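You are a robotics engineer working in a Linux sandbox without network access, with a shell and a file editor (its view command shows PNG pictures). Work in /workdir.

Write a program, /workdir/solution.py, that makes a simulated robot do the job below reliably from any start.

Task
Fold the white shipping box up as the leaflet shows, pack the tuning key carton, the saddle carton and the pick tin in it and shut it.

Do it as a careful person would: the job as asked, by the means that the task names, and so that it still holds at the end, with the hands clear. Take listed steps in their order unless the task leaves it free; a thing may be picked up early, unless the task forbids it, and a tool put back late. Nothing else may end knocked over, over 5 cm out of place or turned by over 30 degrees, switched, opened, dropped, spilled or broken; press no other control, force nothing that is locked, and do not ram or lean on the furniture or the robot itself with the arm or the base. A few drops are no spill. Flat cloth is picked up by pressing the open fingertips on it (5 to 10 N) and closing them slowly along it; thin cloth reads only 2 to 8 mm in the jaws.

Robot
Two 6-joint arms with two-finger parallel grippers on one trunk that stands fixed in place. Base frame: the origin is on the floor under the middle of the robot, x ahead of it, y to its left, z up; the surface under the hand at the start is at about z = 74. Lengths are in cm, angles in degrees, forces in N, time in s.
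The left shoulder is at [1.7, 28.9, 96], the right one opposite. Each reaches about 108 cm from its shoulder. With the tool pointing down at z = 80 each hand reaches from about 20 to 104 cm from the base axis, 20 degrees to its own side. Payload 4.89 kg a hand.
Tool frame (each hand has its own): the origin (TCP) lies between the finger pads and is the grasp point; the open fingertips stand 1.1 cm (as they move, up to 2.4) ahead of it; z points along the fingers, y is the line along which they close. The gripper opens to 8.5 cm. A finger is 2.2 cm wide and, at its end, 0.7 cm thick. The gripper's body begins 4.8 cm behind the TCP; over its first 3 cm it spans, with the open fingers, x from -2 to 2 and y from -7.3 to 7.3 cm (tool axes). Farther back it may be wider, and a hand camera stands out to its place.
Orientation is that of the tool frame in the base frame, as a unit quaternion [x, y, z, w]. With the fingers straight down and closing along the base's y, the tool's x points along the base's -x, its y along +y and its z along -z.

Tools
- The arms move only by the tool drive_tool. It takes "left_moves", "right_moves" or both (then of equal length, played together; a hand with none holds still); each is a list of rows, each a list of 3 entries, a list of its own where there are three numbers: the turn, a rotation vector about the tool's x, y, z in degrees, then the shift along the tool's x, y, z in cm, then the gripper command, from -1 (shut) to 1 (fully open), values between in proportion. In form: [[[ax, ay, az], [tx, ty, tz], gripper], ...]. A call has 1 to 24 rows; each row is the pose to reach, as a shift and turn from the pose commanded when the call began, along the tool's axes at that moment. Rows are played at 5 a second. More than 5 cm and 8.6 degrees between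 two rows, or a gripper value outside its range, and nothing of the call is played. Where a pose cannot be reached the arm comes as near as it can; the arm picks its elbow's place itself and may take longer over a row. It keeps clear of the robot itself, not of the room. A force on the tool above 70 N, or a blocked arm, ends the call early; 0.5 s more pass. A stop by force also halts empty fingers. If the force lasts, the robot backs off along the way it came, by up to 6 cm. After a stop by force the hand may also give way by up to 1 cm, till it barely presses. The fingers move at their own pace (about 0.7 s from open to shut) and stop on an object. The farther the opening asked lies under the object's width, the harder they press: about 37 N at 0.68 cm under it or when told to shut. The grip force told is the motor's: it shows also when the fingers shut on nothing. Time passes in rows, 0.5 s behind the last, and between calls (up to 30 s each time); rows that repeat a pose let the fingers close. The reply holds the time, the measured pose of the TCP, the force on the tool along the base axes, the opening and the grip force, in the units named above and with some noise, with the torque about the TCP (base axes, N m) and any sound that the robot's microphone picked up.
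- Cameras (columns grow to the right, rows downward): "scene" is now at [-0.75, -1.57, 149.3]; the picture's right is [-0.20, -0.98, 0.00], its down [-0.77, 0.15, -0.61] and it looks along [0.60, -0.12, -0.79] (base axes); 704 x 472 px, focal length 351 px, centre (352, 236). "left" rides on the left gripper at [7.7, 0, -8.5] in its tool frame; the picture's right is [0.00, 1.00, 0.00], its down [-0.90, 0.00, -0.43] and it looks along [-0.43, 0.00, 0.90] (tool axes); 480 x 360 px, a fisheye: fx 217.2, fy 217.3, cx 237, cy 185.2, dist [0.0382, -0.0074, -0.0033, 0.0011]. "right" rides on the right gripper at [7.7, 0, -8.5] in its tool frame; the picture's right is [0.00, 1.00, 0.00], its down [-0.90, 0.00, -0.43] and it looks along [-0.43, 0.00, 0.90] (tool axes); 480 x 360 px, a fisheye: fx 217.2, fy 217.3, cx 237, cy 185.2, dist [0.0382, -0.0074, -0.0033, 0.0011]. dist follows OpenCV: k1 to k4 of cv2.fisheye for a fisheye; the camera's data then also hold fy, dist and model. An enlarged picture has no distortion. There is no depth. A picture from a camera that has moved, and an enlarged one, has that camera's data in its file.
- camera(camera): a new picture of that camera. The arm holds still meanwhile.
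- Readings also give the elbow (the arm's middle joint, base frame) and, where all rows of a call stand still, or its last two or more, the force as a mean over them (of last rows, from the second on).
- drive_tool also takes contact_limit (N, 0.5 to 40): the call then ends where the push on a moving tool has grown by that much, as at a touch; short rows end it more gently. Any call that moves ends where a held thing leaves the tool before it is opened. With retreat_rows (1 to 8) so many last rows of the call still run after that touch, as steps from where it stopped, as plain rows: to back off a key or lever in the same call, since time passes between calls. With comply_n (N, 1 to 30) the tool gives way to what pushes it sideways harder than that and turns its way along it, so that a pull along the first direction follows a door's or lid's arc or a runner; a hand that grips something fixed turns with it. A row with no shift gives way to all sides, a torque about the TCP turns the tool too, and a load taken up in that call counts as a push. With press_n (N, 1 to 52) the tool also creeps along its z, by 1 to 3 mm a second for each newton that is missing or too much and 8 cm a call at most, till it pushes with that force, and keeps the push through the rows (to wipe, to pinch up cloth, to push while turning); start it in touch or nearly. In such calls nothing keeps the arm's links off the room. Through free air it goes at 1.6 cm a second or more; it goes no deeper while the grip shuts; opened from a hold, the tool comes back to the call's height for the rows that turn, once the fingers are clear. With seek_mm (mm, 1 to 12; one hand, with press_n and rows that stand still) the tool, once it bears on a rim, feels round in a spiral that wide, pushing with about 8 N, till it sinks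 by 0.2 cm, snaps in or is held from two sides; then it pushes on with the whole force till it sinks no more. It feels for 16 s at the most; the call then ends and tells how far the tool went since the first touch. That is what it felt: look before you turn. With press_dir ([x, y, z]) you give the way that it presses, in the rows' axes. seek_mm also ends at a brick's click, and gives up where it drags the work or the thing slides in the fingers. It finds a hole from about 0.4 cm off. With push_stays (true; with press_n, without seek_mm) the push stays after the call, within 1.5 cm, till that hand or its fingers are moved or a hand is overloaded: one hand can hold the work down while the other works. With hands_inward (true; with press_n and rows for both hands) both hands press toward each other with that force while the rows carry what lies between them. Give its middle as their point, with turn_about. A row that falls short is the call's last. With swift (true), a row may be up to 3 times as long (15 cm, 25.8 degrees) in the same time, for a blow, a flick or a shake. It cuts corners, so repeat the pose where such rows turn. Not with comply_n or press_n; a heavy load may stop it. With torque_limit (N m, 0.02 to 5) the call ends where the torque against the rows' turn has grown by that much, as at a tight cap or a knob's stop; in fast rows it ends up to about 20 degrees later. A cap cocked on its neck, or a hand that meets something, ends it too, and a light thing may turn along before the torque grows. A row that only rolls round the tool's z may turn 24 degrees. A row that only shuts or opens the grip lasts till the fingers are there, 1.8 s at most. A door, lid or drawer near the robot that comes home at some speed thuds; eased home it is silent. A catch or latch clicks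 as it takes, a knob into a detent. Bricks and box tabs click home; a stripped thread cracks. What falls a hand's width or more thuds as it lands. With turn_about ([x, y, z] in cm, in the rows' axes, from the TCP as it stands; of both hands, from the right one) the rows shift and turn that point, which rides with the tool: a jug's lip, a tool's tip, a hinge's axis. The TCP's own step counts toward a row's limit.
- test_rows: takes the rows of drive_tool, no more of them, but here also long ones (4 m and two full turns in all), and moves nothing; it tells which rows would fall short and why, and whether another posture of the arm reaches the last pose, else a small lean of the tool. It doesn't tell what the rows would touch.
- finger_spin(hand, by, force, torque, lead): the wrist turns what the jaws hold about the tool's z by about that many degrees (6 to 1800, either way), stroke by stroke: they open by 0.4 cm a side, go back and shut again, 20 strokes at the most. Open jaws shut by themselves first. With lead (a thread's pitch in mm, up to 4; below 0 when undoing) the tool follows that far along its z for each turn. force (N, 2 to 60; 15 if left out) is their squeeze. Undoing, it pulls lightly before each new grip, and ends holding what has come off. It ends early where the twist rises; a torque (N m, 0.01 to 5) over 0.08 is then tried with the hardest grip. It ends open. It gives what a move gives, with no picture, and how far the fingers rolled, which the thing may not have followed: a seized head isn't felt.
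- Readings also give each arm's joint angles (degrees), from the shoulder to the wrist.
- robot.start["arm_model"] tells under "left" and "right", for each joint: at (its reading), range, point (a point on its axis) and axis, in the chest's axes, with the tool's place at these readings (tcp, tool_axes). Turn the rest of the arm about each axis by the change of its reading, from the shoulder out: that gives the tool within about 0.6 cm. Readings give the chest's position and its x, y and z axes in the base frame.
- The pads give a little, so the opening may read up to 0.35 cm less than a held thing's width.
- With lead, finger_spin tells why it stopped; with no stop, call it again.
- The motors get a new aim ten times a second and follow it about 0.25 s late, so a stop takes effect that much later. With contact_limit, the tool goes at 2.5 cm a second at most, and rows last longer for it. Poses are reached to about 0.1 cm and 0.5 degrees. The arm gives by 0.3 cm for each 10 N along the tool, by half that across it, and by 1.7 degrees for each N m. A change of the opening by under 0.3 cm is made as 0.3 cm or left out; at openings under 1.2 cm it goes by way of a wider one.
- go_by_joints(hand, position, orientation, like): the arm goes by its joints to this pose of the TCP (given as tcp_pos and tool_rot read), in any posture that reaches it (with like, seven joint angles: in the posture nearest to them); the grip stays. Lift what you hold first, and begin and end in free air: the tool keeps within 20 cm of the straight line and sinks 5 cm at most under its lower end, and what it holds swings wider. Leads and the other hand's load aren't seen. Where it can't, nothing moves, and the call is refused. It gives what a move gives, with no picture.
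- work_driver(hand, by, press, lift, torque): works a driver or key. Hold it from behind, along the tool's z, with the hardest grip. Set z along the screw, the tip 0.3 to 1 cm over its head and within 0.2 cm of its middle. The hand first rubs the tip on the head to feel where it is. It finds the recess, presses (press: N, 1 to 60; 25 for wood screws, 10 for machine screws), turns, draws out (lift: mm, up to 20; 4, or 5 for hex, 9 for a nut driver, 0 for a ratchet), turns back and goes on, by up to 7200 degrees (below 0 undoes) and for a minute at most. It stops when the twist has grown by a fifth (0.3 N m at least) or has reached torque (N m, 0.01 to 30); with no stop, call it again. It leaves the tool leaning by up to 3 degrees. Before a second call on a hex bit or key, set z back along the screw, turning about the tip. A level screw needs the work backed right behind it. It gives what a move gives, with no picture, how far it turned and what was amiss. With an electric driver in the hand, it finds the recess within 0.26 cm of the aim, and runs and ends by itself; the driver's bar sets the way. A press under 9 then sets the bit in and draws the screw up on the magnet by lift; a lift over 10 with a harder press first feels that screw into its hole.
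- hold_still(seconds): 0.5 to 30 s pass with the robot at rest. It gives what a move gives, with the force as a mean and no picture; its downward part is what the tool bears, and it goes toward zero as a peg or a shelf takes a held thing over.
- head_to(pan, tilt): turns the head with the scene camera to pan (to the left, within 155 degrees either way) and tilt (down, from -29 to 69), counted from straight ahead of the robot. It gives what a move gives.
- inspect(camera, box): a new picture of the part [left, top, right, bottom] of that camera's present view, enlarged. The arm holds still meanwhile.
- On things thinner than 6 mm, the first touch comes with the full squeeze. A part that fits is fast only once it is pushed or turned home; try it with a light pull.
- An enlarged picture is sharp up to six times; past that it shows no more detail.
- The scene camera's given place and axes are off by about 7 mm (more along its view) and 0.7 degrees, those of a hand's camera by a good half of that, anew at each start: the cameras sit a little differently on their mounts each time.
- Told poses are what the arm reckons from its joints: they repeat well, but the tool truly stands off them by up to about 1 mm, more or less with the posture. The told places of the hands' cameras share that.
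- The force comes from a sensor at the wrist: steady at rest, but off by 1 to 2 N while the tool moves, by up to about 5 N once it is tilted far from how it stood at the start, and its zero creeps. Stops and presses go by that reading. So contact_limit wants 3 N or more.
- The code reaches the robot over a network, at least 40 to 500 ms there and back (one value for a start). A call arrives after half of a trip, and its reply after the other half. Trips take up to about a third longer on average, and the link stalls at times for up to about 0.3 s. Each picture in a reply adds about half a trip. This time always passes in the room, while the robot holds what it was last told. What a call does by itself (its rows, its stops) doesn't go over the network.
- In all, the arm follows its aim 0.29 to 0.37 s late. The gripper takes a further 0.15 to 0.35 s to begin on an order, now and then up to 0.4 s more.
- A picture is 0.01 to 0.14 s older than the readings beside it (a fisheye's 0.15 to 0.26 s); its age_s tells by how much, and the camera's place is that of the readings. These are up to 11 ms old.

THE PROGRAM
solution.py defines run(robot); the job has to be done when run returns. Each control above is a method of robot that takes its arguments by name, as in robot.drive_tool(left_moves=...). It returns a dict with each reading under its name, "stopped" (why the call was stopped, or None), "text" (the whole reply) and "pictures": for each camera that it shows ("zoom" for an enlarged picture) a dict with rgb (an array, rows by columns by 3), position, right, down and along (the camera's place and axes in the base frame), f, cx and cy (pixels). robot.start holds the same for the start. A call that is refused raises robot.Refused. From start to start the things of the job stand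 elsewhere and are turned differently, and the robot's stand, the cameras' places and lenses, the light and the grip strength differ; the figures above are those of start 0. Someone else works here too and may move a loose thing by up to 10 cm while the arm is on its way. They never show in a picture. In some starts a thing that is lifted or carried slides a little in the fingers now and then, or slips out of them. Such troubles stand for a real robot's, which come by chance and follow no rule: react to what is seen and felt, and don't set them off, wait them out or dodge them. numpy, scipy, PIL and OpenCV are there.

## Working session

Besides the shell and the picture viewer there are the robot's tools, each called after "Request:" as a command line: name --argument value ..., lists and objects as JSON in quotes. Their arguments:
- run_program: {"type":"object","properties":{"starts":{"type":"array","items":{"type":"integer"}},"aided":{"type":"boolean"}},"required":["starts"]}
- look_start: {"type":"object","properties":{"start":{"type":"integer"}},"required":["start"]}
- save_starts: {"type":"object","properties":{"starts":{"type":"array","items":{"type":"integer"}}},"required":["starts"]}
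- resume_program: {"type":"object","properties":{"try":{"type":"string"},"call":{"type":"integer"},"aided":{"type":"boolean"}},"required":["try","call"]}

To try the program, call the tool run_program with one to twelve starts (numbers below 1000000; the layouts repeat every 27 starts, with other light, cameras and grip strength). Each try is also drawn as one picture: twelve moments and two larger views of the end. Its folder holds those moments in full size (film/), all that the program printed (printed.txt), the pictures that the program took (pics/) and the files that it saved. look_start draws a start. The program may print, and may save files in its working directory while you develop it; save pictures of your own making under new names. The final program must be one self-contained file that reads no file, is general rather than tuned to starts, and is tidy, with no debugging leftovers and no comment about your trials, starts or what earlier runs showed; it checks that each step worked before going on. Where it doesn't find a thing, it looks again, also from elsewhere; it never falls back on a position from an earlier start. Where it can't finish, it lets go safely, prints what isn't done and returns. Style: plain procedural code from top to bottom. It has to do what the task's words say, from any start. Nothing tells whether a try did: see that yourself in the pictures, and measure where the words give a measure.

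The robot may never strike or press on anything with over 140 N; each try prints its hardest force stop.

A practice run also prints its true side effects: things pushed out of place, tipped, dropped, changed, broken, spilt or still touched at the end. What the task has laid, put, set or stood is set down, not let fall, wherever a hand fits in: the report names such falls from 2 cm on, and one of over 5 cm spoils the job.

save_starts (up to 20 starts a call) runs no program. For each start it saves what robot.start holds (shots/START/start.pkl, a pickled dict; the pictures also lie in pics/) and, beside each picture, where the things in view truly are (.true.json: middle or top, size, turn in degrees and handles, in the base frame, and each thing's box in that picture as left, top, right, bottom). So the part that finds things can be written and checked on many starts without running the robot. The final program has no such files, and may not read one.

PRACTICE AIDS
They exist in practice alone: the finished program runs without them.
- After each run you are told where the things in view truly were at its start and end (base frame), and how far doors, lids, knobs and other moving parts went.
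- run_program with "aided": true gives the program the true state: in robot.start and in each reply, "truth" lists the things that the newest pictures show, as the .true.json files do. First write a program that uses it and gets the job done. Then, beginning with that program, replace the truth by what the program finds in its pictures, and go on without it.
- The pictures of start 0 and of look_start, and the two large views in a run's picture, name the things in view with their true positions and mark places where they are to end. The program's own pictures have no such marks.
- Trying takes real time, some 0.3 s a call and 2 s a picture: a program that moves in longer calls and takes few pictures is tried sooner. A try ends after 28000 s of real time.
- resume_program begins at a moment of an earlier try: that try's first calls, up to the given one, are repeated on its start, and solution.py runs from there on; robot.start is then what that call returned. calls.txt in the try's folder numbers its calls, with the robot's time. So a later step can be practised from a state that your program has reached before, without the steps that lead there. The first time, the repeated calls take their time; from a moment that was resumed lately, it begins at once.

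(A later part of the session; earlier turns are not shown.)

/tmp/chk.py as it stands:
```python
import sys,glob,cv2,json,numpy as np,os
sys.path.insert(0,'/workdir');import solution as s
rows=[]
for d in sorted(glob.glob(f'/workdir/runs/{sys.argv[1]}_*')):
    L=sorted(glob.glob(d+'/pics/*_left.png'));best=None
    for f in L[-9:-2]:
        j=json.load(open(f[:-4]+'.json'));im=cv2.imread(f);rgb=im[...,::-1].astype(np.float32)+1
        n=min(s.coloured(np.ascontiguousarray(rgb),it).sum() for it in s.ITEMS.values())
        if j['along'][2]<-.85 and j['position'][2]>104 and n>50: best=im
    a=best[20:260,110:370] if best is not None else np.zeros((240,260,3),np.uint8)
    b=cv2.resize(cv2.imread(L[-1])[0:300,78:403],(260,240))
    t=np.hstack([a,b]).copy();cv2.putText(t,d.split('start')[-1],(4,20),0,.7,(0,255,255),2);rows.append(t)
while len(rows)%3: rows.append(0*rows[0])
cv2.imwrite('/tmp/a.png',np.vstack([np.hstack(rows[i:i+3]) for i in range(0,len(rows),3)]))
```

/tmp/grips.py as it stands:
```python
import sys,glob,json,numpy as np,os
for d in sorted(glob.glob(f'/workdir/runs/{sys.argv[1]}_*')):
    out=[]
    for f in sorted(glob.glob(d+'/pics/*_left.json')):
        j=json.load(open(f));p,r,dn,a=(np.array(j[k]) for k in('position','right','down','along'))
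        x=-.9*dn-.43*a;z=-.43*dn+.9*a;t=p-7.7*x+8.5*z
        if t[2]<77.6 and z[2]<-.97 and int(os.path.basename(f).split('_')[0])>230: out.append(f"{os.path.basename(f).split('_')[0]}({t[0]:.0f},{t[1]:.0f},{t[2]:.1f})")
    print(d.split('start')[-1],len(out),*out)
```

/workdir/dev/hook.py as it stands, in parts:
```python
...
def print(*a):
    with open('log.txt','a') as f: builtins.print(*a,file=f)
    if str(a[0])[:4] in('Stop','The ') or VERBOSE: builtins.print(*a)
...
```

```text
start 3020: the program ran to its end; ended at 960 s after 467 calls; force stops 0; side effects: none; picture: runs/071_start3020/film.png
truly, at the start (base frame, cm): white shipping box middle [62.8, -17.7, 74.1], turned 122.0 degrees; tuning key carton middle [53.1, 1.5, 75.2], turned -160.0 degrees; white shipping box inside top [62.6, -17.8, 74.3], turned 122.0 degrees; saddle carton middle [90.0, -2.8, 75.0], turned -97.0 degrees; pick tin middle [80.8, 1.1, 74.9], turned -91.0 degrees; white shipping box left back ear middle [59.9, -32.3, 74.1], turned to 0.0 degrees (shut 90.0, open 0.0); black power plug middle [69.4, -55.8, 74.6], turned -90.0 degrees; folded yellow t-shirt middle [70.2, 25.5, 77.1], turned -89.0 degrees; black power plug middle [69.4, -59.4, 74.6], turned -90.0 degrees; white shipping box left lid wing middle [50.7, -36.9, 74.1], turned to 0.0 degrees (shut 90.0, open 0.0); white shipping box left side middle [68.6, -26.8, 74.1], turned to -0.0 degrees (shut 90.0, open 0.0); folded yellow t-shirt middle [70.5, 25.9, 75.0], turned -91.0 degrees; black power plug middle [69.4, -62.6, 74.6], turned -90.0 degrees; black power lead middle [79.9, -57.6, 74.3]; black power plug middle [69.4, -66.2, 74.6], turned -90.0 degrees; white shipping box back wall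 middle [54.1, -23.2, 74.1], turned to -0.0 degrees (shut 90.0, open 0.0)
truly, at the end (base frame, cm): white shipping box lid middle [53.9, -17.6, 79.6], turned to 91.6 degrees (shut 90.0, open 0.0); white shipping box right lid wing middle [46.2, -17.1, 77.5], turned to 88.8 degrees (shut 90.0, open 0.0); white shipping box wall top middle [54.1, -9.6, 79.5], turned to 87.0 degrees (shut 90.0, open 0.0); white shipping box right side middle [45.8, -16.7, 76.8], turned to 89.9 degrees (shut 90.0, open 0.0); white shipping box lid flap middle [54.1, -10.4, 77.5], turned to 88.0 degrees (shut 90.0, open 0.0); white shipping box inner wall middle [54.1, -9.9, 76.9], turned to 92.2 degrees (shut 90.0, open 0.0); white shipping box front wall middle [54.1, -9.2, 76.8], turned to 89.5 degrees (shut 90.0, open 0.0); white shipping box back wall middle [53.7, -24.7, 76.8], turned to 87.5 degrees (shut 90.0, open 0.0); white shipping box left side middle [62.1, -17.1, 76.8], turned to 89.9 degrees (shut 90.0, open 0.0); black power plug middle [69.4, -62.6, 74.6], turned -90.0 degrees; black power plug middle [69.4, -66.2, 74.6], turned -90.0 degrees; black power plug middle [69.4, -59.4, 74.6], turned -90.0 degrees; black power plug middle [69.4, -69.4, 74.6], turned -90.0 degrees; black power plug middle [69.4, -55.8, 74.6], turned -90.0 degrees; black power plug middle [69.4, -73.0, 74.6], turned -90.0 degrees
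truly, parts that move: white shipping box left back ear turns from 90 (shut) to 0 (open) degrees: 0 at the start, -50.6 to 146.3 on the way, 89.5 at the end; white shipping box left lid wing turns from 90 (shut) to 0 (open) degrees: 0 at the start, 0 to 150.9 on the way, 89.3 at the end; white shipping box left side turns from 90 (shut) to 0 (open) degrees: -0 at the start, -0 to 152.5 on the way, 89.9 at the end; white shipping box back wall turns from 90 (shut) to 0 (open) degrees: -0 at the start, -0 to 90.5 on the way, 87.5 at the end; white shipping box lid flap turns from 90 (shut) to 0 (open) degrees: 0 at the start, -31.8 to 99.6 on the way, 88 at the end; white shipping box lid turns from 90 (shut) to 0 (open) degrees: 0 at the start, -2.1 to 91.6 on the way, 91.6 at the end; white shipping box right front ear turns from 90 (shut) to 0 (open) degrees: -0 at the start, -52.9 to 146.8 on the way, 89.6 at the end; white shipping box right side turns from 90 (shut) to 0 (open) degrees: -0 at the start, -0 to 153.1 on the way, 89.9 at the end
The box is folded, packed and shut.
```

```bash
cd /workdir; cmp solution.py /tmp/sol_final4.py && cmp solution.py runs/071_start3000/solution.py && echo same; python3 /tmp/chk.py 071; python3 /tmp/grips.py 071; rm -rf __pycache__
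```

```text
same
3000 3 374(62,7,76.9) 420(83,15,76.8) 484(84,11,76.8)
3001 3 351(54,11,76.9) 398(65,10,76.7) 462(66,11,76.8)
3002 3 372(62,21,77.0) 438(69,21,76.7) 483(76,27,76.7)
3003 3 353(63,10,76.9) 400(71,9,76.6) 445(83,3,76.7)
3007 3 355(88,13,76.8) 402(59,17,76.7) 447(69,6,76.7)
3008 3 299(43,-6,76.9) 365(60,-2,76.6) 410(69,0,76.6)
3009 3 349(50,4,77.0) 396(60,4,76.7) 443(75,6,76.9)
3013 3 351(54,9,76.9) 415(84,13,76.6) 460(75,9,76.7)
3014 3 352(61,12,76.8) 416(74,1,76.6) 462(75,10,76.8)
3015 3 311(46,8,77.0) 356(56,7,76.6) 420(60,6,76.8)
3016 3 350(74,22,77.0) 396(44,10,76.6) 442(55,16,76.7)
3020 3 338(53,2,77.0) 403(76,-6,76.6) 448(81,1,76.8)
```

View /tmp/a.png

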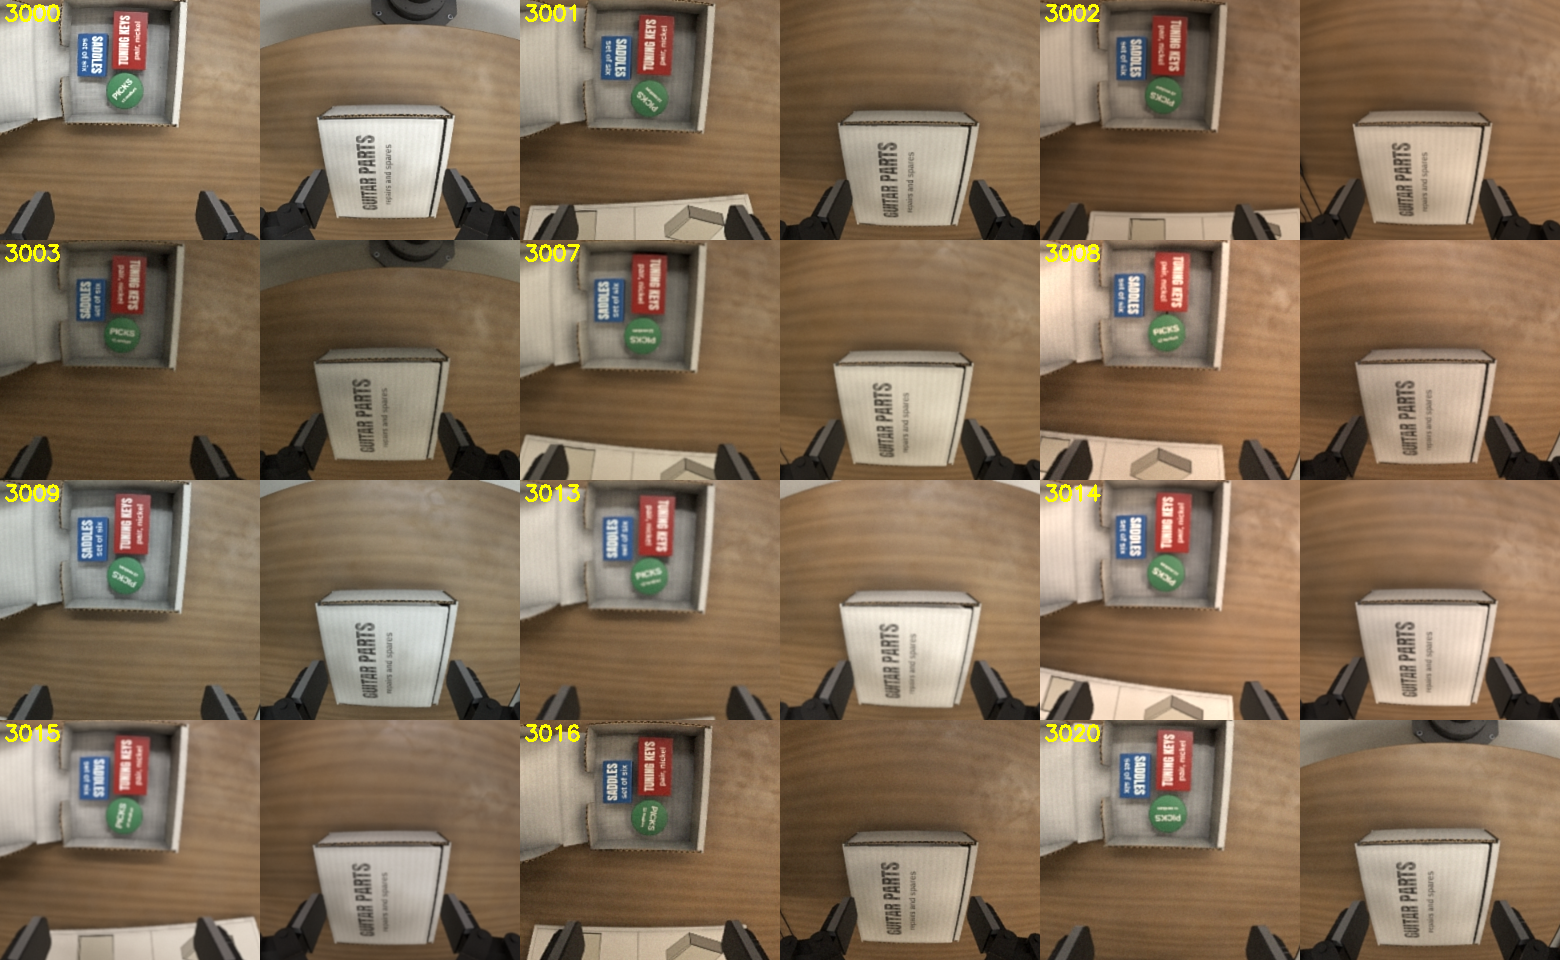

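```bash
cd /workdir && cmp solution.py /tmp/sol_final4.py && echo "identical to tested file" && python3 -c "import ast;ast.parse(open('solution.py').read());print('parses')" && wc -l solution.py && echo "--- imports" && grep -nE "^\s*(import|from) " solution.py; echo "--- file access / truth / leftovers"; grep -nE "\bopen\(|pickle|truth|imwrite|imread|np\.(load|save)|DEBUG|TODO|hook" solution.py || echo none
```

```text
identical to tested file
parses
1466 solution.py
--- imports
8:import re
10:import cv2
11:import numpy as np
12:from scipy.ndimage import distance_transform_edt, map_coordinates
13:from scipy.optimize import least_squares
14:from scipy.spatial.transform import Rotation
--- file access / truth / leftovers
none
```

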